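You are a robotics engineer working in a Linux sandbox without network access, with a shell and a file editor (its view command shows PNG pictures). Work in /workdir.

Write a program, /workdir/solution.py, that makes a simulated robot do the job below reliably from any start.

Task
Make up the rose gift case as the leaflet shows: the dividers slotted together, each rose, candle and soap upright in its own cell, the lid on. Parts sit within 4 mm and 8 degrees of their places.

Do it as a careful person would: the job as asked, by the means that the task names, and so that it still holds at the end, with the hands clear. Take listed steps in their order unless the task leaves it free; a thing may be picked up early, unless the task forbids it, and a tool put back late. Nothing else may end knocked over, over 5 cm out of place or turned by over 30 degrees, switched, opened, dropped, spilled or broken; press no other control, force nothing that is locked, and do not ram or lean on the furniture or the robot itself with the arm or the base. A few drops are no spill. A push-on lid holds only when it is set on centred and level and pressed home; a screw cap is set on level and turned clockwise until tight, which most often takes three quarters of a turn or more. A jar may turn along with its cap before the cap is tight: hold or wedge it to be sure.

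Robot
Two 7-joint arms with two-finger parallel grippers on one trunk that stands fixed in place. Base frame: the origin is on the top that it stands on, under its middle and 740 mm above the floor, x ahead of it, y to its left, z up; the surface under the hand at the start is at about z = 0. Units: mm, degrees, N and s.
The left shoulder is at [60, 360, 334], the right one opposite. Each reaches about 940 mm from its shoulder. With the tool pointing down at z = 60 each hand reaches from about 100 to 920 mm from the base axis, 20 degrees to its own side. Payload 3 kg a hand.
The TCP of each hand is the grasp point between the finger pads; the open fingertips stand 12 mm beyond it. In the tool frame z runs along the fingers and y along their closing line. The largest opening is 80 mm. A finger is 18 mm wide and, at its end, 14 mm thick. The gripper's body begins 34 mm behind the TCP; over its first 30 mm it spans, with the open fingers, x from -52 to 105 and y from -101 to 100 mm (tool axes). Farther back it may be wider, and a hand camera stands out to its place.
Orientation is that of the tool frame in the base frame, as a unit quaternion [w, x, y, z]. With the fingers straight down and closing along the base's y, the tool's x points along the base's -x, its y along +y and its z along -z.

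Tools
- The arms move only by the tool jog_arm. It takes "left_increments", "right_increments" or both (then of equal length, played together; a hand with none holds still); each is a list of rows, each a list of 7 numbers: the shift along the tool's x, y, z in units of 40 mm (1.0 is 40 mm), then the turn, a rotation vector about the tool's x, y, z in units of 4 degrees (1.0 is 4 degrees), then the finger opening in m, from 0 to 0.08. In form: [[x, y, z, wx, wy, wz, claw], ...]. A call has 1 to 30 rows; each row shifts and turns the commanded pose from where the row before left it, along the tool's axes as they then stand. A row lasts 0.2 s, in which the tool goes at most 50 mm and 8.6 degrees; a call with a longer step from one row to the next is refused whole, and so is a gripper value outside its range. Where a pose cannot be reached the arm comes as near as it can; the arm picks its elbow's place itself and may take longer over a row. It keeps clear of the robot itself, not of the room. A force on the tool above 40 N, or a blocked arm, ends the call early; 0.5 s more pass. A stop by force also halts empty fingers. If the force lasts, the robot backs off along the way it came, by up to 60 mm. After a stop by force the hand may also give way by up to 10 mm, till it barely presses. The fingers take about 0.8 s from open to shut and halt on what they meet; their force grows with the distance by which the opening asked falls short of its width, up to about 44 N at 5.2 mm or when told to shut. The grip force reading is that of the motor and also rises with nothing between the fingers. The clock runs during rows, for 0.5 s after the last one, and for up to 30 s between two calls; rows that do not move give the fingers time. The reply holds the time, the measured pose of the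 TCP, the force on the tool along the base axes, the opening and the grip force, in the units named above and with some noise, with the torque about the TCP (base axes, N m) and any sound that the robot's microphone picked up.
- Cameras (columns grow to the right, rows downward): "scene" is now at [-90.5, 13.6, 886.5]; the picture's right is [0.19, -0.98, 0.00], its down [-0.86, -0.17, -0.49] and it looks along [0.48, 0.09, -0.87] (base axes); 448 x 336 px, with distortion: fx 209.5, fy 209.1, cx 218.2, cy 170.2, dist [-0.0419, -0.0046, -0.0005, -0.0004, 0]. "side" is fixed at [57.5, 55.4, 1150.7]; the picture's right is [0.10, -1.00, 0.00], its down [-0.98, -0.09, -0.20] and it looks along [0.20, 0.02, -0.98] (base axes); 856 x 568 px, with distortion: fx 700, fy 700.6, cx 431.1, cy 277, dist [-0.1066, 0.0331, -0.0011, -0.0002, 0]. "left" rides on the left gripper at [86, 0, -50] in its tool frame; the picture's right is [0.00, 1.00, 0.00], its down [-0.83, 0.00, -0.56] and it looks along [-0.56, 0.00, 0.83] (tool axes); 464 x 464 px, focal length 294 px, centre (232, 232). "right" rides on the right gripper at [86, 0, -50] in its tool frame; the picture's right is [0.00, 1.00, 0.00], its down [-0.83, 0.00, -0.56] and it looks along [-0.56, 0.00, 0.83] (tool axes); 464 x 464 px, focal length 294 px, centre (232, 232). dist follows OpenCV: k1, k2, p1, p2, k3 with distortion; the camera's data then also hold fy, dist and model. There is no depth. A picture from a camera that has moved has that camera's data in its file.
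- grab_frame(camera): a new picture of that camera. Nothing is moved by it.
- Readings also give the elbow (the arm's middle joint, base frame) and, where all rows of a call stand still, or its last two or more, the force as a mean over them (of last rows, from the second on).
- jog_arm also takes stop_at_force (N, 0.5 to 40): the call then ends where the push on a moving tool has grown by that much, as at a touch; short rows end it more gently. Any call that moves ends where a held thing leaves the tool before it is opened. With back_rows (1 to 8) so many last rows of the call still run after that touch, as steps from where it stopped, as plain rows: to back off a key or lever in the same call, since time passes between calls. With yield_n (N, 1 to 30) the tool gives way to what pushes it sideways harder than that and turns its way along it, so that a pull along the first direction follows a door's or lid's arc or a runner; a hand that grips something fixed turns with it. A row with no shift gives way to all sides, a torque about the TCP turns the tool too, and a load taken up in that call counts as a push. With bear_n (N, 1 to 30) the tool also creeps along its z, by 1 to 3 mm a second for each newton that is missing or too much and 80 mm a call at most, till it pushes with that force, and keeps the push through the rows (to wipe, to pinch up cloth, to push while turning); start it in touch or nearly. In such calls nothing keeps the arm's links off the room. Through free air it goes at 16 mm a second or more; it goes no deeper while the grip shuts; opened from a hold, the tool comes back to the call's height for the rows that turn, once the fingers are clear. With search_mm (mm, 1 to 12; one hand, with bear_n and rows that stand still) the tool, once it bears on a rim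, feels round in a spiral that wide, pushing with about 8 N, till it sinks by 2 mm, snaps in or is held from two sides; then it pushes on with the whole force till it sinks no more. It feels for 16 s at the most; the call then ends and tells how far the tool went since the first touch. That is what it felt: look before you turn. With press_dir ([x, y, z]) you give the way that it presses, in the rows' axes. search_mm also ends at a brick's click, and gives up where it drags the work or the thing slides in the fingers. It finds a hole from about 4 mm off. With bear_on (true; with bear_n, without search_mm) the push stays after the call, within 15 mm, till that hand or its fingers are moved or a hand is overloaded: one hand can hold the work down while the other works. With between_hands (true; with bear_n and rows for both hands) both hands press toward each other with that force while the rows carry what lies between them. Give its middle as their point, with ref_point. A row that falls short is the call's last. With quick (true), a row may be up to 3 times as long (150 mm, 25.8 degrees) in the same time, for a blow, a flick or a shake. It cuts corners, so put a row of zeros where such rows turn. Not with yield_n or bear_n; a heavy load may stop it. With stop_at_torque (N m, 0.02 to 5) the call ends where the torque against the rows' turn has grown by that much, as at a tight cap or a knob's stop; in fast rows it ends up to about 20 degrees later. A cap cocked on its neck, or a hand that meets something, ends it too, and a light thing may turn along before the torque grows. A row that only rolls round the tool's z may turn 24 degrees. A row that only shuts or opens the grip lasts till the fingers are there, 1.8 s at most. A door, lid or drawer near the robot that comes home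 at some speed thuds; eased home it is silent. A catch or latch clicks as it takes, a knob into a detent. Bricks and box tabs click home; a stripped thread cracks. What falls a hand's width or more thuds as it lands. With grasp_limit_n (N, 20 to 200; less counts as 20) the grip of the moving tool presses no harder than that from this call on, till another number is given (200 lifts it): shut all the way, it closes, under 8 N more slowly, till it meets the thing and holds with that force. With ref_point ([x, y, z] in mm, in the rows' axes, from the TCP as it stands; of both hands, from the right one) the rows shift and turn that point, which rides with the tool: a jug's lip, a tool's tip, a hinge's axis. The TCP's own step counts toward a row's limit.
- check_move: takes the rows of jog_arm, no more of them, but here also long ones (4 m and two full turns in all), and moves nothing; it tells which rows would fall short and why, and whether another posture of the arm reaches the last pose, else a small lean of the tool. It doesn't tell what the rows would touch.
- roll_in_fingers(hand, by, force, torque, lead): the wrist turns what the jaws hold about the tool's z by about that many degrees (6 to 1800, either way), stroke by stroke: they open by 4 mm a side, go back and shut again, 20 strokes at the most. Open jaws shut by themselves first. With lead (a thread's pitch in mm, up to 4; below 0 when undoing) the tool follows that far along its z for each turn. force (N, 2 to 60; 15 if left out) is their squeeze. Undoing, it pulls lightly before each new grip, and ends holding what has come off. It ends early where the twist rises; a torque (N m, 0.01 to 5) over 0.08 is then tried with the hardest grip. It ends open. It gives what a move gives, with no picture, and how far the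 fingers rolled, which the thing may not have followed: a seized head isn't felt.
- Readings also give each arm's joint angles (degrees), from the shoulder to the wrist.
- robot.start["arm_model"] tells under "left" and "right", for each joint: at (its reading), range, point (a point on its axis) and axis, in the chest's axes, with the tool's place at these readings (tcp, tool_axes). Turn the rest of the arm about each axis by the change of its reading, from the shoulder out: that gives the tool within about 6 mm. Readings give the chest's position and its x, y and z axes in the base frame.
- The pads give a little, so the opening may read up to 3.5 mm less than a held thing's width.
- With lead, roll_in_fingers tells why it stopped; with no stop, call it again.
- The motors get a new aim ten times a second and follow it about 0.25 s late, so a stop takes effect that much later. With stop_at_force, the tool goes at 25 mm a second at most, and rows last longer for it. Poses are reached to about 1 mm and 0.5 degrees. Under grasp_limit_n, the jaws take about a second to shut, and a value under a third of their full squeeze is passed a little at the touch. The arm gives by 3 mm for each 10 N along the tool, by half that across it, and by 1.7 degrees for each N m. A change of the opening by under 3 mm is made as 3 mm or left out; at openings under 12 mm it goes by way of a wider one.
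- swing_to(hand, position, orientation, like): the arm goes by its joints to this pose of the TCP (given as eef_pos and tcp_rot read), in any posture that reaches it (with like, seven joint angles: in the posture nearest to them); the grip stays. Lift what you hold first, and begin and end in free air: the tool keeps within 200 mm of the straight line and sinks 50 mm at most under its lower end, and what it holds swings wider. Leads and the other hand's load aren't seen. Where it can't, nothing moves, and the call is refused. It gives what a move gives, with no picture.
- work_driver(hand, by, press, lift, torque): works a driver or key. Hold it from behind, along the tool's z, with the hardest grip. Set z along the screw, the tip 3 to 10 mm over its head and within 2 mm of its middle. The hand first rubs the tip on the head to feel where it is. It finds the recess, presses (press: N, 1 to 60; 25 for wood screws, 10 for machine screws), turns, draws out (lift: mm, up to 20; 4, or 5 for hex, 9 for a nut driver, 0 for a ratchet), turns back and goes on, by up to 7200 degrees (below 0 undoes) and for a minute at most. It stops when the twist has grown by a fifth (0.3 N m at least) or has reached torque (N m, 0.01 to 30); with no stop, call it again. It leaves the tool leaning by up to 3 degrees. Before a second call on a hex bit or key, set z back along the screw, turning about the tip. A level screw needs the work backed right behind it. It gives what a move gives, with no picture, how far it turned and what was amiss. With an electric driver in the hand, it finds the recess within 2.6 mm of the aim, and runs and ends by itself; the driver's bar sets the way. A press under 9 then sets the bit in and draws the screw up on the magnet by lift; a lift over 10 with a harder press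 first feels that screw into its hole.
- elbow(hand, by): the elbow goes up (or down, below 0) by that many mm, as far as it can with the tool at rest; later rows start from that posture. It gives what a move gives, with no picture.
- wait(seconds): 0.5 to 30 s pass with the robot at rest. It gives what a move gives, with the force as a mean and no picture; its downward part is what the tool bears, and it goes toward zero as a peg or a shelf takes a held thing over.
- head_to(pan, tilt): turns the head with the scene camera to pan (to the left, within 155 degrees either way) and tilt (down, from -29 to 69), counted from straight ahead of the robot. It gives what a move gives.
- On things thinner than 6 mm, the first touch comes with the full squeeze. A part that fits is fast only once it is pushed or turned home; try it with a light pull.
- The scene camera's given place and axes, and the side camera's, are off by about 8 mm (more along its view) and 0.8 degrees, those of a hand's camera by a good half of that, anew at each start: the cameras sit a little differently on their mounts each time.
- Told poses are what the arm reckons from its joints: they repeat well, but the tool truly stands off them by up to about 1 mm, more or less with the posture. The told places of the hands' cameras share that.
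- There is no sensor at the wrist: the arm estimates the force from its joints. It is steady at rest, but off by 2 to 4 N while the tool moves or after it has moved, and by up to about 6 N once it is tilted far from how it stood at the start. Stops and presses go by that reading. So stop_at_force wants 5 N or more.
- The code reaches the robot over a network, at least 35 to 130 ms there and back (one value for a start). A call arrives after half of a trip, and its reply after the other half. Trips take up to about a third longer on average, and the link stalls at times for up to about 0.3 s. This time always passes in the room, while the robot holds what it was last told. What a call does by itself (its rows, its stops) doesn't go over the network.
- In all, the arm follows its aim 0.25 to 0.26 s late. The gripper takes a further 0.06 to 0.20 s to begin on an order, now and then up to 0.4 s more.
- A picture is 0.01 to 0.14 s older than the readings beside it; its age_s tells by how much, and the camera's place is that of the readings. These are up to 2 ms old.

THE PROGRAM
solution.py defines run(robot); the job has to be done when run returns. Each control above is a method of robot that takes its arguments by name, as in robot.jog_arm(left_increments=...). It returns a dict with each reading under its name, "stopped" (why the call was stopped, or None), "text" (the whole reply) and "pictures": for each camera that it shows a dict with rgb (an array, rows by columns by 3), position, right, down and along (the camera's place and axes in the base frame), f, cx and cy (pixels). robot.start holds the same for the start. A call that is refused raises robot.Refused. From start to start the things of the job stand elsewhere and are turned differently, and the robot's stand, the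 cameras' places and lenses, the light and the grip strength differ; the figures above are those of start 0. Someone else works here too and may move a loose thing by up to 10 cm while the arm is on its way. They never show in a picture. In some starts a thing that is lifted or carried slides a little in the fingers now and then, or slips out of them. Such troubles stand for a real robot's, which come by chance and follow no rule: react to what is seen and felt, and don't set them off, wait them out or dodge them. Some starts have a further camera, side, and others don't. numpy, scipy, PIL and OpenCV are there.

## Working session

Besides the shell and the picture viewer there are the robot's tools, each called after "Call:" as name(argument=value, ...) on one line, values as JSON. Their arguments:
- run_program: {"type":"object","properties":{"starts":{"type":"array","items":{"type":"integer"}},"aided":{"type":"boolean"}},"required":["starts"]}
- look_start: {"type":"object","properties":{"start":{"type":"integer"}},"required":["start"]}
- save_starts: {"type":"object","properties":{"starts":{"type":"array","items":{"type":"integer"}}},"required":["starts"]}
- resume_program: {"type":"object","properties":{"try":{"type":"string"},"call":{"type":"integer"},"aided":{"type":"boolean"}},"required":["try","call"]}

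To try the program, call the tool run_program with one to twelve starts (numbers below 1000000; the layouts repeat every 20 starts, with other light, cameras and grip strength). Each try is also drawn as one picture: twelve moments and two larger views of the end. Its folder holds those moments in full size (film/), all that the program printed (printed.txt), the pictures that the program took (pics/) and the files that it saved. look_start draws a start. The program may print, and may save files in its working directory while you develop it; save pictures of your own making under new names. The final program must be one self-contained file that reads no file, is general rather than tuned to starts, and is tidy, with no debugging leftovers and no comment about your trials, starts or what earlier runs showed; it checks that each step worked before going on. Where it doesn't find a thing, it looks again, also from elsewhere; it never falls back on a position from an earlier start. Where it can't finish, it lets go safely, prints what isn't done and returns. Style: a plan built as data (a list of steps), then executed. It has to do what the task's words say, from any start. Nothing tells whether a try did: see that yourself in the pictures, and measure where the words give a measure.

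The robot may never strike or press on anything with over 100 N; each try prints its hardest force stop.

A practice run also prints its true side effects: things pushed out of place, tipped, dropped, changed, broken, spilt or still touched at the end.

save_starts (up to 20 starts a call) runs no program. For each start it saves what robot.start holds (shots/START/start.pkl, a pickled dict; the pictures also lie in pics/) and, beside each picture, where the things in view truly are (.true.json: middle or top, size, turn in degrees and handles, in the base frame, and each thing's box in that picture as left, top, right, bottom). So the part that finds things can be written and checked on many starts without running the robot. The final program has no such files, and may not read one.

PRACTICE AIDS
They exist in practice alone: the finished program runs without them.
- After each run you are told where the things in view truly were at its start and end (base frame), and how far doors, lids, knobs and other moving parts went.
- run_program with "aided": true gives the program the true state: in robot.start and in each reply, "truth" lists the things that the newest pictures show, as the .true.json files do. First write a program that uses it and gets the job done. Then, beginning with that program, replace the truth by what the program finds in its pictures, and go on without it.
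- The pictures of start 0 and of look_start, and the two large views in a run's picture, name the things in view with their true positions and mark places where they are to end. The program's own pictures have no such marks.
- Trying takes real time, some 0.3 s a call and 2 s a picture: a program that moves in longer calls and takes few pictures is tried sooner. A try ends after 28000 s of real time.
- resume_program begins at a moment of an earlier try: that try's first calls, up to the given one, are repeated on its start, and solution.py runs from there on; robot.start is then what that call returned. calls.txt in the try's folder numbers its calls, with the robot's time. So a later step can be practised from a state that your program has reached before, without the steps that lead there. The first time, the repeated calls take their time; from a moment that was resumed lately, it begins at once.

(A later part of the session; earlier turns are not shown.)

```bash
cd /workdir && sed -n 300,560p src/d_vision.py; cat src/d2_fallen.py
```

```text
    beside = np.vstack([sheet_points((12, 10), 0, 4) + (16, side * (LEAFLET_HALF + 22), 0) for side in (1, -1)])

    def rate(rot):
        return (chart.mean_over(paper, (sheet + (14, 0, 0)) @ rot.T) - 0.2 * chart.mean_over(paper, beside @ rot.T)
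                - chart.mean_over(paper, (sheet * (0.5, 1, 1) - (8, 0, 0)) @ rot.T))

    return chart.best_places(rate, np.arange(-20, 21, 2))[0]


def spot_lid(views, z):
    """Where the lid about is, by its gold frame and knob, if it stands at that height."""
    chart = Chart(3.0)
    ridges, _ = chart.lay(views, lambda view: cv2.blur(view.gold, (3, 3)) - cv2.blur(view.gold, (15, 15)), z + LID_TOP)
    gold, _ = chart.lay(views, lambda view: view.mask('gold'), z + KNOB_TOP - 5)
    knob = chart.mean_over(gold, sheet_points((6, 6), 0, 3))
    frame = ring_points(LID_FRAME, 0, 2)
    rating, place = chart.best_places(lambda rot: chart.mean_over(ridges.clip(-10, 20), frame @ rot.T) / 15 + knob,
                                      np.arange(0, 180, 3))[0]
    return rating, shifted(place, z * UP)


def fit_lid(views, heights, tilts):
    """The frame of the lid, if some pictures show it near one of some heights and tilts; else None."""
    guesses = []
    for rating, rough in (spot_lid(views, z) for z in heights):
        if rating > 0.9 and all(view.shows(rough[:3, 3])[0] for view in views[:2]):
            guesses += [frame @ about(LID_TOP * UP, small_pose([0, 0, 0, *tilt, 0]))
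                        for frame in both_ways(rough) for tilt in tilts]
    if not guesses:
        return None
    frame, fit = best_fit([fit_free(views, 'gold', LID_MARKS, guess, [10, 10, 6, 5, 5, 10], (11, 7, 4, 3, 2))
                           for guess in guesses])
    LOG('lid', frame[:3, 3], tilt_of(frame), fit.met.sum(), fit.shown.sum())
    return frame if fit.met.sum() > max(0.5 * fit.shown.sum(), 150) else None


def edge_marks(half):
    """The marks along a divider's top edge, up to some distance from its middle."""
    return make_marks(line_points((-half, 0, DIVIDER_HEIGHT), (half, 0, DIVIDER_HEIGHT), 2),
                      (1, 0, 0), (0, 1, 0), DIVIDER_THICKNESS)


def spot_edges(views, z, hidden):
    """The rough frames of what may be dividers that stand at a height, by their bright top edges."""
    def ridges(view):
        crests = cv2.morphologyEx(np.log(view.blue + 10), cv2.MORPH_TOPHAT, np.ones((9, 9), np.uint8))
        return cv2.blur(np.minimum(crests, 0.5) * view.clear_of(hidden), (3, 3))

    chart, line = Chart(3.0, high=(600.0, 800.0)), line_points((-84, 0, 0), (84, 0, 0), 1)
    layer, _ = chart.lay(views, ridges, z + DIVIDER_HEIGHT)
    places = chart.best_places(lambda rot: chart.mean_over(layer, line @ rot.T), np.arange(0, 180, 3), count=12)
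    return [shifted(frame, z * UP) for rating, frame in places if rating > 0.12]


def measure_divider(views, frame):
    """The divider whose top edge runs near a frame's x axis, if two pictures show all of it; else None."""
    frame = fit_free(views, 'blue', edge_marks(60), frame, [0.1, 10, 2, 0.01, 0.01, 5], (7, 4, 3))[0]
    frame, marks, lit = pose([*frame[:2, 3], ground_near(frame[2, 3])], turn(2, yaw_of(frame))), edge_marks(140), []
    for view in views:
        own, fit = fit_level([view], edge_marks(60), frame, [0.1, 3, 1], (4, 2))
        if fit.met.mean() > 0.7:
            fit = fit_level([view], marks, own, [0.1, 0.3, 0.1], (2,))[1]
            lit.append(fit.met[0] - 0.5 * fit.shown[0])
    if len(lit) < 2:
        return None
    rating, kind, middle = max((np.mean(lit, 0)[np.abs(marks[:, 0] - middle) < half].sum(), kind, middle)
                               for kind, half in DIVIDERS.items() for middle in np.arange(-49.5, 50))
    return Thing(kind, frame @ pose((middle, 0, 0))) if 0.33 < rating / DIVIDERS[kind] else None


def near_end_shift(view, kind, frame, reach):
    """How far a divider that is seen edge on lies shifted along its length, or None if its end doesn't show."""
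    eye = carry(inverse(frame), view.eye)
    end = np.sign(eye[0])
    outline_points = DIVIDER_END + (DIVIDERS[kind], 0)
    along, up = outline_points[np.argmax((outline_points[:, 0] - end * eye[0]) / (eye[2] - outline_points[:, 1]))]
    shifts, window = np.arange(-reach, reach, 0.2), 7
    points = np.array([[(end * (along + shift), across, up) for shift in shifts] for across in (0, -3, 3)])
    pixels = view.project(carry(frame, points))
    middle, left, right = np.where(sample(view.free, pixels) > 0.99, sample(view.gold, pixels), np.nan)
    drops = [np.convolve(line, np.repeat([-1, 1], window) / window, 'valid')
             for line in (middle, (middle - np.maximum(left, right)).clip(0))]
    drops = np.nan_to_num(np.minimum(*drops))
    return end * (shifts[drops.argmax() + window] - 0.1) if drops.max() > 8 else None


def refit_divider(view, kind, frame, spread):
    """The frame of a divider that is seen edge on, the share of its edge that was found, and its shift lengthwise."""
    frame, fit = fit_level([view], edge_marks(DIVIDERS[kind] - 4), frame, spread, (14, 8, 4, 3))
    shift = near_end_shift(view, kind, frame, 18)
    LOG('divider', fit.values, fit.met.sum(), fit.shown.sum(), shift)
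    return frame @ pose((shift or 0, 0, 0)), fit.shares()[0], shift


def fit_sunk_divider(views, kind, seat, hidden):
    """The frame of a divider in or on its grooves, or None. Either of its ends may be stuck on the rim."""
    half, guesses = DIVIDERS[kind], []
    for lifts in ((0, 0), (10, 10), (25, 25), (25, 0), (0, 25)):
        guesses.append(seat @ pose(np.mean(lifts) * UP, turn(1, np.degrees((lifts[0] - lifts[1]) / (2 * half)))))
    frame, fit = best_fit([fit_free(views, 'blue', edge_marks(half - 8), guess, [0.1, 2, 6, 0.1, 4, 1], (6, 3, 2),
                                    hidden) for guess in guesses])
    LOG('sunk', (inverse(seat) @ frame)[:3, 3], rotation_vector((inverse(seat) @ frame)[:3, :3]), fit.shares(), fit.shown.sum(1))
    return frame if fit.shares().min() > 0.45 else None


# ---------------------------------------------------------------- fitting round parts

def spread_directions(count):
    heights = 1 - (np.arange(count) + 0.5) * 2 / count
    return turn(2, np.arange(count) * 137.508)[:, :, 0] * np.sqrt(1 - heights ** 2)[:, None] + heights[:, None] * UP


AXES = np.vstack([UP, spread_directions(900)])
STANDING_FIRST = 0.08 * (AXES[:, 2] < 1) + 0.15 * (AXES[:, 2] < -0.2)


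def standing_along(axis, middle):
    """The frame of a round part with that axis and that middle."""
    rot = Rotation.align_vectors([axis], [UP])[0].as_matrix()
    return pose(middle - WAIST * axis, rot)


def outline(view, kind, middle, hidden=()):
    """Planes through the camera that touch a round part near a place: rows of a normal and an offset."""
    sight = middle - view.eye
    across = standing_along(unit(sight), middle)[:3, :2].T
    rays, radii = turn(2, np.arange(0, 360, 6))[:, :2, 0], np.arange(0, 42, 0.4)
    pixels = view.project(middle + radii[:, None] * (rays @ across)[:, None])
    inside = sample(view.mask(*TINTS_OF[kind]), pixels)
    banded = sample(view.mask(*FOOT_TINTS[kind]), pixels)
    last = np.cumsum((inside + 2.5 * banded)[:, :-12] - 0.5, 1).argmax(1)
    others = view.mask(*{'red', 'purple', 'green'} - set(TINTS_OF[kind]))
    clear = sample(view.clear_of(hidden) * (1 - others), pixels) > 0.7
    each = np.arange(len(rays))
    good = (last > 15) & (last < len(radii) - 14) & clear[each, last] & clear[each, last + 7]
    good &= inside[each, last + 7] < 0.5
    extents = np.where(good, (radii[last] + 0.2) * (rays @ rays.T), -np.inf)
    farthest = extents.argmax(1)
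    sure = (good & np.roll(good, 1) & np.roll(good, -1))[farthest] & (np.sum(rays * rays[farthest], 1) > 0.75)
    normals = unit(rays[sure] @ across * norm(sight) - extents.max(1)[sure, None] * unit(sight))
    return np.c_[normals, normals @ view.eye]


def overhang(kind, cosines, above=0.0):
    """How far a round part, above some height, reaches from its middle at these cosines to its axis."""
    heights, radii = PROFILES[kind].T
    cosines = np.clip(cosines, -1, 1)[..., None]
    return ((np.maximum(heights, above) - WAIST) * cosines + radii * np.sqrt(1 - cosines ** 2)).max(-1)


def body_share(views, kind, frame):
    """How much of a round part's outline, as far as it is in sight, is filled with its body's tint."""
    areas = [view.covered([Thing(kind, frame).points()], 0) * view.free for view in views]
    filled = sum((area * view.mask(*BODY_TINTS[kind])).sum() for area, view in zip(areas, views))
    return filled / max(np.sum(areas), 1)


def side_share(views, kind, frame, z):
    """How much of a round part's side shows its body's tint at a height, or 0.5 if none of it is in sight."""
    shares = [0.5]
    normals = circle_points(1, 0, 24) @ frame[:3, :3].T
    points = carry(frame, z * UP) + normals * np.interp(z, *PROFILES[kind].T)
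    for view in views:
        facing = view.shows(points) & (np.sum(unit(view.eye - points) * normals, 1) > 0.35)
        shares += list(sample(view.mask(*BODY_TINTS[kind]), view.project(points))[facing])
    return np.mean(shares)


def fit_round(views, kind, middle, hidden, axis=None):
    """The frame of a round part near a place on the table or a mat, and its misfit in mm. Its axis may be known."""
    axes, bias = (AXES, STANDING_FIRST) if axis is None else (np.array([axis]), 0)
    shaded = 9.0 * bool(FOOT_TINTS[kind])  # so much of its foot may be missed
    frame, misfit = None, np.inf
    for _ in range(2):
        planes = np.vstack([outline(view, kind, middle, hidden) for view in views])
        count = len(planes)
        if count < 20:
            return None, np.inf
        planes = np.vstack([planes] + [(0, 0, -1, 0)] * 6)
        normals, room = planes[:, :3], planes[:, 3] - planes[:, :3] @ middle
        most = overhang(kind, axes @ normals.T)
        least = overhang(kind, axes @ normals.T, above=shaded)
        least[:, count:] = most[:, count:]
        most[:, count:] += MAT_TOP
        likeliest = np.where(np.arange(len(planes)) < count, most - 0.2 * (most - least), np.nan)
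        shifts = np.zeros((len(axes), 3))
        for step in range(7):
            spans = room - shifts @ normals.T
            errors = spans - np.clip(spans, least, most)
            errors += 0.35 * np.nan_to_num(spans - errors - likeliest)
            weights = 1 / (1 + errors ** 2 * (step > 0))
            weighted = weights[..., None] * normals
            shifts += np.linalg.solve(weighted.transpose(0, 2, 1) @ normals + 0.02 * np.eye(3),
                                      np.einsum('anj,an->aj', weighted, errors)[..., None])[..., 0]
        costs = bias - np.log(weights).mean(1)
        rated = []
        for k in distinct(axes, costs):
            frame = standing_along(axes[k], middle + shifts[k])
            banded = side_share(views, kind, frame, 8) - side_share(views, kind, frame, 28)
            rated.append((costs[k] + 0.3 * banded * bool(FOOT_TINTS[kind]), k))
        best = min(rated)[1]
        middle = middle + shifts[best]
        frame, misfit = standing_along(axes[best], middle), np.percentile(np.abs(errors[best]), 75)
    return frame, misfit


def distinct(axes, costs, count=4):
    """The cheapest axes that lie well apart."""
    costs, found = costs.copy(), []
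    while len(found) < count and np.isfinite(costs).any():
        found.append(costs.argmin())
        costs[axes @ axes[found[-1]] > 0.8] = np.inf
    return found


RINGS = {  # seen from above: the outline's height, radius and raggedness, the weight of rings within, the least rating
    'candle': (38.5, 19.3, 0.6, 0, 0.6), 'soap': (27, 21.2, 1.0, 0, 0.5),
    'red rose': (32, 19.4, 1.2, 0, 0.5), 'white rose': (32, 19.8, 1.2, 0.6, 0.29)}


def fit_in_cell(view, kind, place):
    """The frame of a round part that stands upright near a place, by a picture from about above; or None."""
    z, radius, ragged, within, least = RINGS[kind]
    steps = np.arange(-80, 81) * 0.4
    grid = np.stack(np.meshgrid(steps, steps, z), -1)[:, :, 0]
    pixels, radii = view.project(carry(place, grid)), norm(grid[..., :2])
    tinted = cv2.GaussianBlur(sample(view.mask(*BODY_TINTS[kind]), pixels), (0, 0), 3)
    image = np.log(sample(view.rgb, pixels) + 8) if 'white' in BODY_TINTS[kind] else tinted[..., None]
    slopes = edge_field(image)
    rim, inner = np.exp(-0.5 * ((radii - radius) / ragged) ** 2), ((radii > 3) & (radii < 17)) / (radii + 1)
    rings = ((1 - within) * rim / rim.sum() + within * inner / inner.sum()) * np.exp(
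        2j * np.arctan2(grid[..., 1], grid[..., 0]))
    rating = sum(cv2.filter2D(part(slopes), -1, part(rings)) for part in (np.real, np.imag)) * (radii < 12)
    best = np.unravel_index(rating.argmax(), rating.shape)
    filled = tinted[norm(grid - grid[best]) < 15].mean()
    LOG('in cell', kind, grid[best][:2], rating[best], filled)
    return place @ pose(grid[best] * (1, 1, 0)) if rating[best] > least and filled > 0.6 else None


def spot_rounds(views, kind, hidden, room):
    """The rough middles of the round parts of about a kind's tint that some views show past some solids."""
    chart = Chart(3.0, (90.0, room[0, 1] + 30), room[1, :2] - 30)
    disc = np.vstack([circle_points(radius, 0, 12) for radius in (3, 7, 11, 14)])
    layer, _ = chart.lay(views, lambda view: view.mask(*TINTS_OF[kind]), WAIST + 10, hidden)
    rating = chart.mean_over(layer, disc) - 0.7 * chart.mean_over(layer, circle_points(36, 0, 40))
    return [frame[:3, 3] + (WAIST + 6) * UP
            for value, frame in chart.best_places(lambda _: rating, [0], count=7, apart=32) if value > 0.4]


def pale_kind(views, middle, hidden):
    """Whether a pale part is a candle, smooth with a gold band, or the white rose, creased with a green foot."""
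    creases, foot = [0.0], 0.0
    for view in views:
        near = view.covered([middle + 30 * spread_directions(60)], 0) * view.clear_of(hidden) > 0
        light = np.log(view.blue + 10)
        pale = cv2.erode(view.mask('white', 'wax'), np.ones((5, 5), np.uint8)) > 0
        creases += list(np.abs(light - cv2.GaussianBlur(light, (0, 0), 1.5))[near & pale])
        foot += (view.mask('green') - view.mask('gold'))[near].sum() / max(near.sum(), 1) / len(views)
    return 'white rose' if np.median(creases) + 0.2 * foot > 0.02 else 'candle'


# ---------------------------------------------------------------- finding a part that has fallen

class Clues:
    """What some pictures show of a kind of part past some solids: its tints, and the edges beside them."""

    def __init__(self, views, kind, hidden):
        self.views, self.images = views, []
        for view in views:
            field = edge_field(np.log(view.rgb + 8), 0.05)
            body, foot = view.mask(*BODY_TINTS[kind]), view.mask(*FOOT_TINTS[kind])
            field *= cv2.dilate(body + foot, np.ones((5, 5), np.uint8))
            layers = np.dstack([field.real, field.imag, body, foot, np.ones_like(body)])
            self.images.append(np.float32(layers * view.clear_of(hidden)[..., None]))

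    def at(self, lines):
        """How much an edge runs along some lines, and the body's and the foot's tint there.

        `lines(view)` gives rows of points, their directions, and how well that view ought to show them."""
        total = due = 0
        for view, image in zip(self.views, self.images):
            points, directions, weights = lines(view)
            pixels = view.project(points)
            across = unit(view.project(points + directions) - pixels) @ [1j, -1]
            values = sample(image, pixels)
            values[..., 1] = ((values[..., 0] - 1j * values[..., 1]) * across ** 2).real
            total, due = total + weights * values[..., 1:], due + weights
        return total[..., :3] / np.maximum(total[..., 3:], 0.7 * np.maximum(due, 0.5))

    def rate(self, pattern, frames):
        """How well a pattern agrees with the pictures in each of some frames."""
        ratings = []
        for some in np.array_split(frames, len(frames) // 2000 + 1):
            found = self.at(lambda view: lines_of(pattern, some, view.eye))
            ratings.append((found * pattern.reshape(-1, *pattern.shape[-2:])[0, :, 6:]).sum((1, 2)))
        return np.concatenate(ratings)

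    def climb(self, pattern, frame, spread):
        """The best frame near some frame, with its rating; `spread` is the size of the first steps."""
        random, middle = np.random.default_rng(0), pattern[..., :3].reshape(-1, 3).mean(0) * UP
        for scale in np.geomspace(1, 0.1, 10):
            steps = random.normal(0, scale, (150, 6)) * spread * (random.random((150, 6)) < 0.5)
            turns = Rotation.from_rotvec(steps[:, 3:], degrees=True).as_matrix()
            frames = np.vstack([[frame], frame @ about(middle, pose(steps[:, :3], turns))])
            ratings = self.rate(pattern, frames)
            frame = frames[ratings.argmax()]
        return ratings.max(), frame


def lines_of(pattern, frames, eye):
    """A pattern's points and directions in some frames, and how well an eye sees each of them.

    A round part has a pattern for each angle of view. Of a divider, what faces away or is seen edge on is hidden."""
    rots = frames[:, :3, :3]
    eyes = np.einsum('nij,ni->nj', rots, eye - frames[:, :3, 3])
    if pattern.ndim == 3:
        sights, weights = unit(eyes - WAIST * UP), 1
        rots = rots @ turn(2, bearing(sights.T))
        pattern = pattern[np.round(np.arccos(sights[:, 2]) / np.pi * (len(pattern) - 1)).astype(int)]
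    else:
        sights = unit(eyes - DIVIDER_HEIGHT / 2 * UP)[:, None, 1:]
        sides = np.sign(pattern[:, 1:3] - (0, DIVIDER_HEIGHT / 2))
        weights = np.where(sides[:, 0] == 0, 3 * sights[..., 0] ** 2, 4 * (sights * sides).max(-1) - 0.5)
        weights = np.float32(weights.clip(0, 1))[..., None]
    rots = rots.transpose(0, 2, 1)
    return pattern[..., :3] @ rots + frames[:, None, :3, 3], pattern[..., 3:6] @ rots, weights


def traits(xs, ys, zs, along=UP, edge=0.0, body=0.0, foot=0.0):
    """Rows of a pattern: a grid of points, the direction of an edge there, and what each clue counts for in all."""
    points = np.array(list(product(xs, ys, zs)), float)
    return np.c_[points, np.tile([*along, *np.divide([edge, body, foot], len(points))], (len(points), 1))]


def divider_pattern(kind):
    half, faces, lengthwise = DIVIDERS[kind], np.array([-0.5, 0.5]) * DIVIDER_THICKNESS, (1, 0, 0)
    slots, slotted, whole = ((CELL[0], (16, 21), (5, 10)) if kind == 'long divider' else (CELL[1], (5, 10), (16, 21)))
    slots = np.add.outer([-slots / 2, slots / 2], faces).ravel()
    return np.vstack([
        traits(np.linspace(5 - half, half - 5, 10), faces, (0, DIVIDER_HEIGHT), lengthwise, edge=0.6),
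        traits((-half - 6, half + 6), faces, (0, DIVIDER_HEIGHT), lengthwise, edge=-0.15),
        traits((-half, half), (0,), (6, 13, 20), edge=0.2),
        traits(slots, (0,), slotted, edge=0.2), traits(slots, (0,), whole, edge=-0.1),
        traits((10 - half, -60, -45, -10, 10, 45, 60, half - 10), (0,), (13,), lengthwise, edge=-0.15, body=0.2)])


def straight_edges(view):
    """The long straight edges in a picture, each as the lines of sight to its two ends."""
    gray = np.uint8(np.clip(80 * np.log(view.rgb + 8).mean(2) - 200, 0, 255))
    ends = np.reshape(cv2.createLineSegmentDetector().detect(gray)[0], (-1, 2, 2))
    ends = ends[norm(ends[:, 0] - ends[:, 1]) > 30]
    return np.insert((ends - view.centre) / view.focal, 2, 1, axis=2) @ view.camera[:3, :3].T


def low_lines(clues, count=30):
    """Frames whose x axes lie along the straight edges, low and about level, that several pictures agree on."""
    lines = []
    for (first, sights), (second, others) in permutations([(view, straight_edges(view)) for view in clues.views], 2):
        normals = np.cross(others[:, 0], others[:, 1])
        depths = normals @ (second.eye - first.eye) / (sights @ normals.T + 1e-9)
        lines.append((first.eye + depths[..., None] * sights[:, :, None]).transpose(0, 2, 1, 3).reshape(-1, 2, 3))
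    lines = np.vstack(lines)
    spans = lines[:, 1] - lines[:, 0]
    lines = lines[(np.abs(lines[..., 2] - 35) < 38).all(1) & (np.abs(unit(spans)[:, 2]) < 0.45) & (norm(spans) < 195)]
    if not len(lines):
        raise Trouble('no straight edge is to be seen')
    middles, along, frames = lines.mean(1), unit(lines[:, 1] - lines[:, 0]), []
    points = np.linspace(lines[:, 0], lines[:, 1], 10, axis=1)
    ratings = clues.at(lambda _: (points, along[:, None], 1))[..., 0].mean(1)
    while not frames or len(frames) < count and ratings.max() > 0.4:
        k = ratings.argmax()
        across = unit(np.cross(UP, along[k]))
        frames.append(pose(middles[k], np.c_[along[k], across, np.cross(along[k], across)]))
        ratings[(norm(np.cross(lines - middles[k], along[k])).max(1) < 3) & (norm(middles - middles[k]) < 90)] = 0
    return frames


def spot_fallen_divider(views, kind, hidden):
    """The rating and the frame of what is most like a divider that may stand, lean or lie anyhow."""
    clues, pattern, guesses = Clues(views, kind, hidden), divider_pattern(kind), []
    around = np.array([pose((shift, 0, 0), turn(0, roll)) @ pose(-z * UP)
                       for shift, roll, z in product(range(-78, 80, 4), range(0, 360, 10), (0, DIVIDER_HEIGHT))])
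    for line in low_lines(clues):
        frames = line @ around
        frames = frames[(frames @ (*middle_of(kind), 1))[:, 2] > -2]
        ratings = clues.rate(pattern, frames)
        guesses.append((ratings.max(), frames[ratings.argmax()]))
    turned = about(middle_of(kind), pose(rot=turn(0, np.array([0, 180]))))
    return top_rated([clues.climb(pattern, frame, [2, 1.5, 1.5, 5, 1, 1])
                      for _, guess in top_rated(guesses)[:6] for frame in guess @ turned])[0]


def top_rated(pairs):
    return sorted(pairs, key=lambda pair: -pair[0])


def round_pattern(kind, angle, count=32):
    """A round part as it shows to an eye on the side of its x axis, at an angle to its z axis."""
    points = np.vstack([circle_points(radius, z, 48) for z, radius in PROFILES[kind]])
    seen = (points - WAIST * UP) @ turn(1, angle)
    flat = np.float32(seen[:, :2] / (220 - seen[:, 2:]))
    hull = np.pad(cv2.convexHull(flat, returnPoints=False).ravel(), (0, 1), 'wrap')
    run = np.r_[0, np.cumsum(norm(np.diff(flat[hull], axis=0)))]
    line = np.array([np.interp(np.linspace(0, run[-1], 3 * count), run, each) for each in points[hull].T]).T
    edge = np.c_[line[1::3], unit(line[2::3] - line[::3]), np.tile([0.8 / count, 0, 0], (count, 1))]
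    inside = np.c_[0.7 * line[::6] + 0.3 * WAIST * UP, np.tile([*UP, 0, 0.4 / count, 0.4 / count], (count // 2, 1))]
    band = (9, 13) if kind == 'candle' else (3, 8)
    return np.vstack([edge, inside, traits((np.interp(band[1], *PROFILES[kind].T),), (-6, 0, 6), band, foot=0.25),
                      traits((18,), (-8, 0, 8), (24, 32), foot=-0.25)])


def spot_fallen_round(views, kind, places, hidden):
    """The rating and the frame of what is most like a round part at some places in or on the case."""
    clues, found = Clues(views, kind, hidden), []
    pattern = np.array([round_pattern(kind, angle) for angle in range(0, 181, 4)])
    for tilt, foot in product((0, 30, 85, 180), (CASE_FLOOR, CASE_TOP, CASE_FLOOR + 2 * WAIST)):
        rots = turn(2, np.arange(0, 360, 30 if 0 < tilt < 180 else 360)) @ turn(0, tilt)
        frames = (pose(places[:, None] + (foot + WAIST) * UP, rots) @ pose(-WAIST * UP)).reshape(-1, 4, 4)
        found.append(clues.climb(pattern, frames[clues.rate(pattern, frames).argmax()], [2.5, 2.5, 2.5, 9, 9, 0]))
    return top_rated(found)[0]
```

```bash
cd /workdir && cat src/e_scene.py src/z_dev.py
```

```text
# ---------------------------------------------------------------- what is known of the table

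FEET = [np.vstack([circle_points(radius, z, 12) for z in (0, 330)]) + (x, y, 0)
        for x, y, radius in ((35, 360, 110), (35, -360, 110), (0, 0, 70))]


def at_rest(frame):
    """A round part's frame, set straight on the ground if it nearly is."""
    if tilt_of(frame) > 11:
        return frame
    x, y, z = carry(frame, (WAIST + 5) * UP)
    return pose([x, y, ground_near(z - WAIST - 5)])


class Scene:
    """The things on the table as they were last seen, and the looks that keep them up to date."""

    def __init__(self):
        self.things = []
        self.room = np.array([(-400.0, -640.0, 0.0), (690.0, 640.0, 2000.0)])
        self.chart = Chart(5.0)
        self.mat = np.zeros(self.chart.places.shape[:2], np.float32)
        self.wood = self.mat.copy()
        self.views = []  # the last pictures of loose things
        self.last_seen = {}  # for each kind, where a thing of it last went missing

    def all(self, *kinds):
        return [thing for thing in self.things if thing.kind in kinds]

    def one(self, kind):
        return next(iter(self.all(kind)), None)

    def loose(self, *kinds):
        return [thing for thing in self.all(*kinds) if thing.step is None]

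    def fallen(self):
        return [thing for thing in self.things if thing.fallen]

    def forget(self, thing):
        """Notes that a thing is no longer where it was."""
        self.things = [other for other in self.things if other is not thing]
        self.last_seen[thing.kind] = thing.middle() * (1, 1, 0)

    def put(self, kind, frame):
        """Notes where the only thing of a kind is; what stands in the case goes along with it."""
        thing = self.one(kind)
        if thing is None:
            self.things.append(Thing(kind, frame))
            return
        if frame[:3, 0] @ thing.frame[:3, 0] < 0:
            frame = frame @ pose(rot=turn(2, 180))
        if kind == 'case':
            for each in [other for other in self.things if other is not thing and self.in_case(other.middle())]:
                each.frame = frame @ inverse(thing.frame) @ each.frame
        thing.frame = frame

    def in_case(self, point):
        """Whether a point is in the case or over it."""
        return (np.abs(carry(inverse(self.one('case').frame), point)[:2]) < CASE_FOOT).all()

    def clutter(self, *without):
        """Everything but some things; while the table is unknown, all the room that things may take up."""
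        points = [thing.points() for thing in self.things if thing not in without]
        points.append(np.insert(self.chart.places[::2, ::2][self.mat[::2, ::2] > 0.5], 2, MAT_TOP, axis=1))
        if not self.one('leaflet'):
            points += [surface_points('leaflet') + (480, y, 0) for y in (-200, 200)]
        if not self.one('case') or not self.wood.any():
            points.append(sheet_points((220, 700), KNOB_TOP + MAT_TOP, 25) + (400, 0, 0))
        return Clutter(np.vstack(points), self.room)

    def solids(self, *kinds):
        return [solid for thing in self.all(*kinds) for solid in thing.solids()]

    def screens(self, kind):
        """The solids that may hide a round part or be mistaken for it; the case's floor can shine like a pale one."""
        if 'white' in BODY_TINTS[kind]:
            return [self.one('case').points()] + self.solids('lid', 'leaflet') + FEET
        return self.solids('case', 'leaflet') + [thing.points() for thing in self.all(*DIVIDERS) if thing.step]

    def free_places(self, thing, away_from):
        """Level poses for a thing with room around them, and more toward some points; and how much room each has."""
        chart = self.chart

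        def gaps_to(points):
            return cKDTree(points[points[:, 2] < 120, :2]).query(chart.places, distance_upper_bound=150)[0]

        gaps = gaps_to(np.vstack([other.points() for other in self.things if other is not thing] + FEET))
        free = (gaps > 28) & (gaps_to(away_from) > 40) & (np.abs(chart.places[..., 1]) < self.room[1, 1] - 60)
        usable = (chart.places[..., 0] > 270) & (chart.places[..., 0] < self.room[1, 0] - 160)
        usable &= (np.indices(usable.shape) % 5 == 0).all(0)
        frames, rooms = [], []
        for yaw in [0] if thing.kind in PROFILES else yaw_of(thing.frame) + np.array([0, 45, 90, 135]):
            foot = sheet_points(surface_points(thing.kind).max(0)[:2].clip(10) + 8, 0, 4) @ turn(2, yaw).T
            on_mat, bare = (chart.mean_over(layer, foot) > 0.97
                            for layer in (self.mat, np.float32(self.wood > 0.5) * (1 - self.mat)))
            fit = usable & (chart.mean_over(np.float32(free), foot) > 0.9999) & (on_mat | bare | (thing.kind == 'lid'))
            frames.append(pose(np.c_[chart.places[fit], MAT_TOP * on_mat[fit]], turn(2, yaw)))
            rooms.append(chart.mean_over(np.float32(gaps.clip(0, 130)), foot)[fit])
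        return np.concatenate(frames), np.concatenate(rooms)

    # ---- looks

    def views_of(self, arm, target, offsets, swerves=repeat(0)):
        """Pictures of a place from some offsets, as far as the arm gets there."""
        clutter = self.clutter()
        views = [arm.go_look(np.add(target, offset), target, clutter, swerve)
                 for offset, swerve in zip(offsets, swerves)]
        return [view for view in views if view]

    def pair_over(self, arm, target, height, apart, yaw=None):
        """Two pictures of a place from above, some way apart across a direction."""
        views, outward = [], turn(2, bearing(np.subtract(target, arm.chain.shoulder)) if yaw is None else yaw)
        offsets = [outward @ (x * apart, y * apart, height) for x, y in ((0, -0.5), (0, 0.5), (0.7, 0), (-0.7, 0))]
        offsets[:2] = sorted(offsets[:2], key=lambda offset: norm(target + offset - arm.tool[:3, 3]))
        while offsets and len(views) < 2:
            views += self.views_of(arm, target, [offsets.pop(0)])
        if len(views) < 2:
            raise Trouble(f'the {arm.name} hand cannot look at {np.round(target)}')
        return views

    def survey(self, arm, height=440):
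        """Pictures of an arm's half of the table."""
        return [view for y in (450, 240, 30) for view in self.views_of(arm, (350, arm.side * y, 0), [(30, 0, height)])]

    def calibrate(self, arm, survey):
        """Finds the case, and by it how the camera truly sits on the hand."""
        arm.cast = colour_cast(survey)
        rough = spot_case(survey)
        for height in (400, 480, 440):
            views = self.views_of(arm, rough[:3, 3] + CASE_TOP * UP,
                                  [(20, 0, 330), (30, 0, 200), (-10, -75, 215), (-75, 0, 165), (-10, 75, 215)],
                                  [0, 0, 90, 0, -90])
            guesses = arm.random.normal(0, [4, 4, 9, 0.3, 0.3, 0.3], (20 * (len(views) > 2), 6))
            for frame, arm.lens in filter(None, (fit_lens(views, guess) for guess in guesses)):
                self.put('case', frame)
                for view in survey:
                    view.refresh()
                return
            rough = spot_case(self.survey(arm, height)[1:])
        raise Trouble('the case is not to be seen')

    def track_case(self, views, hidden=()):
        """Updates the case's place by some pictures and aligns them to it; returns whether they show it."""
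        frames = [refit_case(view, self.one('case').frame, list(hidden) + self.solids(*PROFILES)) for view in views]
        if any(frame is None for frame in frames):
            return False
        self.put('case', pose(carry(frames[-1], CASE_TOP * UP) * (1, 1, 0), turn(2, yaw_of(frames[-1]))))
        for view, frame in zip(views, frames):
            view.align(frame, self.one('case').frame)
        return True

    def find_case(self, arm):
        """Looks for the case from above, where it was and farther off."""
        for height in (280, 430):
            views = self.pair_over(arm, self.one('case').frame[:3, 3], height, 110)
            frame, fit = best_fit([fit_level(views, CASE_MARKS, guess, [20, 20, 10], (12, 8, 4, 2, 2))
                                   for guess in both_ways(spot_case(views))])
            if fit.shares().min() > 0.55 and fit.met.sum() > 130:
                self.put('case', frame)
                return
        raise Trouble('the case is not to be seen')

    def inspect(self, arm, spot, height, apart):
        """Pictures of a spot in the case, each aligned by the rim: two some way apart, or one from straight above."""
        for _ in range(2):
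            case = self.one('case').frame
            views = [] if apart else self.views_of(arm, carry(case, spot), [height * UP])
            views = views or self.pair_over(arm, carry(case, spot), height, apart or 40, yaw_of(case) + 45)
            if self.track_case(views):
                return views
            self.find_case(arm)
        raise Trouble('the case does not stay in sight')

    def look_around(self, arm, target, yaw=None):
        """Looks at a place from above, notes what is there, and returns the loose things seen."""
        self.views = self.pair_over(arm, target, 280, 150, yaw)
        self.note_ground(self.views)
        return self.update(self.views)

    def look_closely(self, arm, thing):
        """Measures how a round part lies or leans."""
        self.views = self.views[-1:] + self.pair_over(arm, thing.middle(), 150, 170)
        frame, misfit = fit_round(self.views, thing.kind, thing.middle(), self.screens(thing.kind))
        if misfit > 2.5:
            raise Trouble(f'the {thing.kind} cannot be made out')
        thing.frame = at_rest(frame)

    def look_in_case(self, arm, kind):
        """Looks for a round part that has fallen into the case or onto it."""
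        views, case = self.inspect(arm, CASE_TOP * UP, 230, 0), self.one('case')
        ways = turn(2, arm.random.uniform(0, 120) + np.array([0, 120, 240]))
        views += self.views_of(arm, carry(case.frame, CASE_TOP * UP), ways @ (110, 0, 200))
        alike = [other for other in PROFILES if set(TINTS_OF[other]) & set(TINTS_OF[kind])]
        rating, frame = spot_fallen_round(views, kind, carry(case.frame, sheet_points(CASE_RIM, 0, 8)),
                                          self.solids(*alike))
        LOG('in the case', kind, rating, Thing(kind, frame).middle(), tilt_of(frame))
        if rating > 0.65:
            self.things.append(Thing(kind, frame, fallen=True))

    def look_for_divider(self, arm, kind, spot):
        """Looks around a spot for a divider that may have fallen, and then closely at the likeliest one."""
        hidden, yaw = self.solids(*DIVIDERS, 'leaflet'), arm.random.uniform(0, 90)
        views = self.pair_over(arm, spot, 270, 240, yaw) + self.pair_over(arm, spot, 270, 240, yaw + 90)
        rating, frame = spot_fallen_divider(views, kind, hidden)
        LOG('fallen?', kind, rating, Thing(kind, frame).middle(), tilt_of(frame))
        views += self.pair_over(arm, carry(frame, middle_of(kind)), 170, 220, yaw_of(frame))
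        rating, frame = spot_fallen_divider(views, kind, hidden)
        LOG('fallen!', kind, rating, Thing(kind, frame).middle(), tilt_of(frame), frame[2, 0])
        if rating > 0.6:
            thing = Thing(kind, pose([*frame[:2, 3], ground_near(frame[2, 3])], turn(2, yaw_of(frame))))
            astray = norm(Thing(kind, frame).points() - thing.points()).max() > 4.5
            self.things.append(Thing(kind, frame, fallen=True) if astray or self.in_case(thing.middle()) else thing)

    # ---- what pictures tell

    def confirm(self, thing, view):
        """Refines a thing's place by a close picture; returns whether it still is there."""
        kind, frame, views = thing.kind, thing.frame, self.views + [view]
        if kind in DIVIDERS:
            frame, share, _ = refit_divider(view, kind, frame, [0.1, 4, 2])
            there = share > 0.4
        elif kind == 'lid':
            frame, fit = fit_free(views, 'gold', LID_MARKS, frame, [3, 3, 3, 2, 2, 3], (5, 3, 2))
            LOG('lid', fit.values, fit.shares(), fit.shown.sum(1))
            there = fit.shares()[-1] > 0.3
        else:
            frame, misfit = fit_round(views, kind, thing.middle(), self.screens(kind), frame[:3, 2])
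            LOG('round', frame is not None and (frame[:3, 3] - thing.frame[:3, 3], misfit, body_share([view], kind, frame)))
            there = misfit < 2.5 and body_share([view], kind, frame) > 0.4
            frame = there and at_rest(frame)
        if there:
            thing.frame = frame
        return there

    def measure_placed(self, kind, place, views):
        """The frame of a part that was set at a place in the case, or None if it is not to be seen there."""
        if kind in DIVIDERS:
            return fit_sunk_divider(views, kind, place, self.solids(*PROFILES))
        if kind == 'lid':
            frame, fit = fit_free(views, 'gold', LID_MARKS, place, [6, 6, 10, 6, 6, 4], (12, 8, 4, 3, 2))
            LOG('lid on', (inverse(place) @ frame)[:3, 3], rotation_vector((inverse(place) @ frame)[:3, :3]), fit.shares())
            return frame if fit.shares().min() > 0.4 else None
        return fit_in_cell(views[0], kind, place)

    def note_ground(self, views):
        """Notes where the mats are and where the table top is bare."""
        mat, seen = self.chart.lay(views, lambda view: cv2.medianBlur(view.mask('mat'), 5), MAT_TOP)
        wood, _ = self.chart.lay(views, lambda view: cv2.medianBlur(view.mask('wood'), 5), 0)
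        mat = cv2.morphologyEx(np.float32(mat > 0.5), cv2.MORPH_OPEN, np.ones((3, 3), np.uint8))
        mat = cv2.morphologyEx(mat, cv2.MORPH_CLOSE, np.ones((13, 13), np.uint8))
        self.mat, self.wood = np.where(seen > 0.5, mat, self.mat), np.where(seen > 0.5, wood, self.wood)

    def note_room(self):
        """Lets the arms go as far sideways as the table was seen to reach."""
        wide = np.flatnonzero((self.wood > 0.7).sum(0) > 12)
        ends = self.chart.places[0, wide[[0, -1]], 1]
        self.room[:, 1] = min(ends[0] + 10, self.room[0, 1]), max(ends[1] - 10, self.room[1, 1])

    def note_leaflet(self, views):
        rating, frame = spot_leaflet(views)
        if rating > 0.6:
            self.put('leaflet', frame)

    def update(self, views):
        """Notes the loose things that some pictures show; returns them."""
        return self.note_lid(views) + self.note_dividers(views) + self.note_rounds(views)

    def note_lid(self, views):
        if 'lid' in self.last_seen:
            frame = fit_lid(views, (MAT_TOP, 24, 40), ((0, 0), (9, 0), (-9, 0), (0, 9), (0, -9)))
        else:
            frame = fit_lid(views, (MAT_TOP,), ((0, 0),))
        if frame is None:
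            return []
        self.put('lid', frame)
        self.one('lid').fallen = self.in_case(frame[:3, 3]) or carry(frame, corners(LID_SIDES))[:, 2].max() > 16
        return self.all('lid')

    def note_dividers(self, views):
        if sum(thing.step is not None for thing in self.all(*DIVIDERS)) == 4:
            return []
        found = []
        for rough in spot_edges(views, MAT_TOP, [self.one('case').points()] + self.solids('lid', 'leaflet')):
            if all((np.abs(carry(inverse(other.frame), rough[:3, 3])[:2]) > (150, 15)).any() for other in found):
                found += filter(None, [measure_divider(views, rough)])
        for thing in self.loose(*DIVIDERS):
            fit = fit_level(views, edge_marks(80), thing.frame, [0.1, 3, 1], (4, 2))[1]
            if fit.shown.mean() > 0.8 and fit.met.sum() < 0.3 * fit.shown.sum():
                self.forget(thing)
        return self.replace(found, DIVIDERS)

    def note_rounds(self, views):
        for thing in self.loose(*PROFILES):
            in_sight = [view for view in views if view.shows(thing.points()).all()]
            if in_sight and body_share(in_sight, thing.kind, thing.frame) < 0.15:
                self.forget(thing)
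        found = []
        for tint in ('red rose', 'soap', 'white rose'):
            hidden = self.screens(tint)
            for middle in spot_rounds(views, tint, hidden, self.room):
                kind = pale_kind(views, middle, hidden) if tint == 'white rose' else tint
                known = [thing for thing in self.all(*PROFILES) if norm((thing.middle() - middle)[:2]) < 22]
                in_sight = [view for view in views if view.shows(middle)[0]]
                if self.in_case(middle) or len(in_sight) < 1 + bool(known):
                    continue
                frame, misfit = fit_round(in_sight, kind, middle, hidden)
                if misfit < 2.5 and body_share(in_sight, kind, frame) > 0.25 and not self.in_case(frame[:3, 3]):
                    found.append(Thing(kind, at_rest(frame)))
        return self.replace(found, PROFILES)

    def replace(self, found, kinds):
        """Notes some loose things in place of those of some kinds that were thought to be there."""
        for thing in found:
            for other in self.loose(*kinds):
                if norm(other.middle() - thing.middle()) < 25:
                    self.things.remove(other)
            self.things.append(thing)
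        return [thing for thing in found if thing in self.things]

import pickle, time, traceback, base64, zlib
np.set_printoptions(linewidth=250, suppress=True, precision=1)
_LOG = open('log.txt', 'w'); _DATA = []; _STATES = []; _STATE = dict(n=0, truth=None, t=0, call=0)
def LOG(*a):
    print(*[round(float(x), 2) if isinstance(x, (float, np.floating)) else x for x in a], file=_LOG, flush=True)
def SNAP(arm, tag):
    _STATE['tag'] = tag; return arm.look()
class Spy:
    def __init__(s, r): s._r = r; s.start = r.start; s.Refused = r.Refused
    def __getattr__(s, n):
        f = getattr(s._r, n)
        def g(**k):
            try: o = f(**k)
            except Exception as e:
                LOG('  ##', n, 'REFUSED', e); raise
            _STATE['call'] += 1
            h = k.get('hand') or ('left' if 'left_increments' in k else 'right')
            if o.get('truth'): _STATE['truth'] = o['truth']
            if n == 'check_move':
                if 'short' in o['text']: LOG('  ##', n, o['text'][:150])
            elif n not in ('grab_frame', 'wait'):
                LOG('  ##', _STATE['call'], n[:5], h[0], o['time_s'], np.array(o[h + '_eef_pos']), np.round(o[h + '_joint angles']).astype(int), len(k.get(h + '_increments', [])), 'F', np.array(o[h + '_force']), 'w', o[h + '_width'], o['stopped'] or '', o['text'][o['text'].find('sound'):][:60] if 'sound' in o['text'] else '')
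            return o
        return g
def _plain(t): return (t.kind, t.frame.copy(), t.step and (t.step.kind, t.step.cell), t.fallen)
_look = Arm.look
def look(self):
    _STATE['truth'] = None
    v = _look(self); tag = _STATE.pop('tag', None) or '/'.join(f.name for f in traceback.extract_stack()[-7:-1] if f.name not in ('run', 'views_of', 'go_look', '<listcomp>', 'tries', 'work', 'attempt_'))
    job = _STATE['job']; v.number = len(_DATA)
    _DATA.append(dict(tag=tag, hand=self.name, pic=v.picture, tool=v.tool, width=v.width, lens=self.lens.copy(), cast=self.cast.copy(), truth=_STATE['truth'],
                      things=[_plain(t) for t in job.scene.things], held=job.held and (job.held.kind, job.hold.copy())))
    LOG('  pic', v.number, tag)
    return v
Arm.look = look
_vinit = View.__init__
def vinit(self, picture, arm): self.picture = picture; _vinit(self, picture, arm)
View.__init__ = vinit
_ARM = ('neighbour', 'load', 'lens', 'cast', 'aim', 'opening', 'tool', 'posture', 'width')
def _dump(job):
    s = job.scene
    return dict(call=_STATE['call'], pic=len(_DATA), things=[_plain(t) for t in s.things], room=s.room.copy(), mat=s.mat.astype('f2'), wood=s.wood.astype('f2'),
                arms=[{k: np.copy(getattr(a, k)) for k in _ARM} for a in job.arms], arm=job.arms.index(job.arm), last_seen=dict(s.last_seen), done=[(t.kind, t.cell) for t in job.done], dropped=set(job.dropped), failures=job.failures,
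                held=job.held and _plain(job.held), hold=job.hold, start={k: v for k, v in job.robot.start.items() if k not in ('pictures', 'truth', 'text')})
def _restore(job, d):
    s = job.scene; mk = lambda t: Thing(t[0], t[1], t[2] and Step(*t[2]), *t[3:])
    s.things = [mk(t) for t in d['things']]; s.room = d['room']; s.mat = d['mat'].astype('f4'); s.wood = d['wood'].astype('f4')
    for a, e in zip(job.arms, d['arms']):
        for k in _ARM: setattr(a, k, e[k] if e[k].ndim else float(e[k]))
    job.arm = job.arms[d['arm']]; s.last_seen = d.get('last_seen', {}); job.done = {Step(*t) for t in d['done']} if 'done' in d else {t.step for t in s.things if t.step}; job.dropped = d.get('dropped', set()); job.failures = d.get('failures', 0); job.held = d['held'] and mk(d['held']); job.hold = d['hold']
def MARK(job, tag=''):
    _STATES.append(_dump(job)); LOG('  state', len(_STATES) - 1, 'call', _STATE['call'], tag)
_attempt = Job.attempt
def attempt_(self, step): MARK(self); return _attempt(self, step)
Job.attempt = attempt_
RESUME = None
_jinit = Job.__init__
def jinit(self, robot):
    _STATE['job'] = self
    if RESUME:
        d = pickle.loads(zlib.decompress(base64.b64decode(RESUME))); robot.start = d['start']; _STATE['call'] = d['call']
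    _jinit(self, robot)
    if RESUME: _restore(self, d); self.prepare = lambda: None
Job.__init__ = jinit
MAIN = run
def run(robot):
    t0 = time.process_time(); spy = Spy(robot)
    try: MAIN(spy)
    except BaseException:
        LOG(traceback.format_exc()); print(traceback.format_exc()[-600:])
    finally:
        LOG('cpu', time.process_time() - t0)
        for d in _DATA:
            p = dict(d['pic']); p['rgb'] = cv2.imencode('.png', np.asarray(p['rgb']))[1]; d['pic'] = p
        pickle.dump(dict(data=_DATA, states=_STATES, start={k: v for k, v in spy.start.items() if k != 'pictures'}), open('data.pkl', 'wb'))
```

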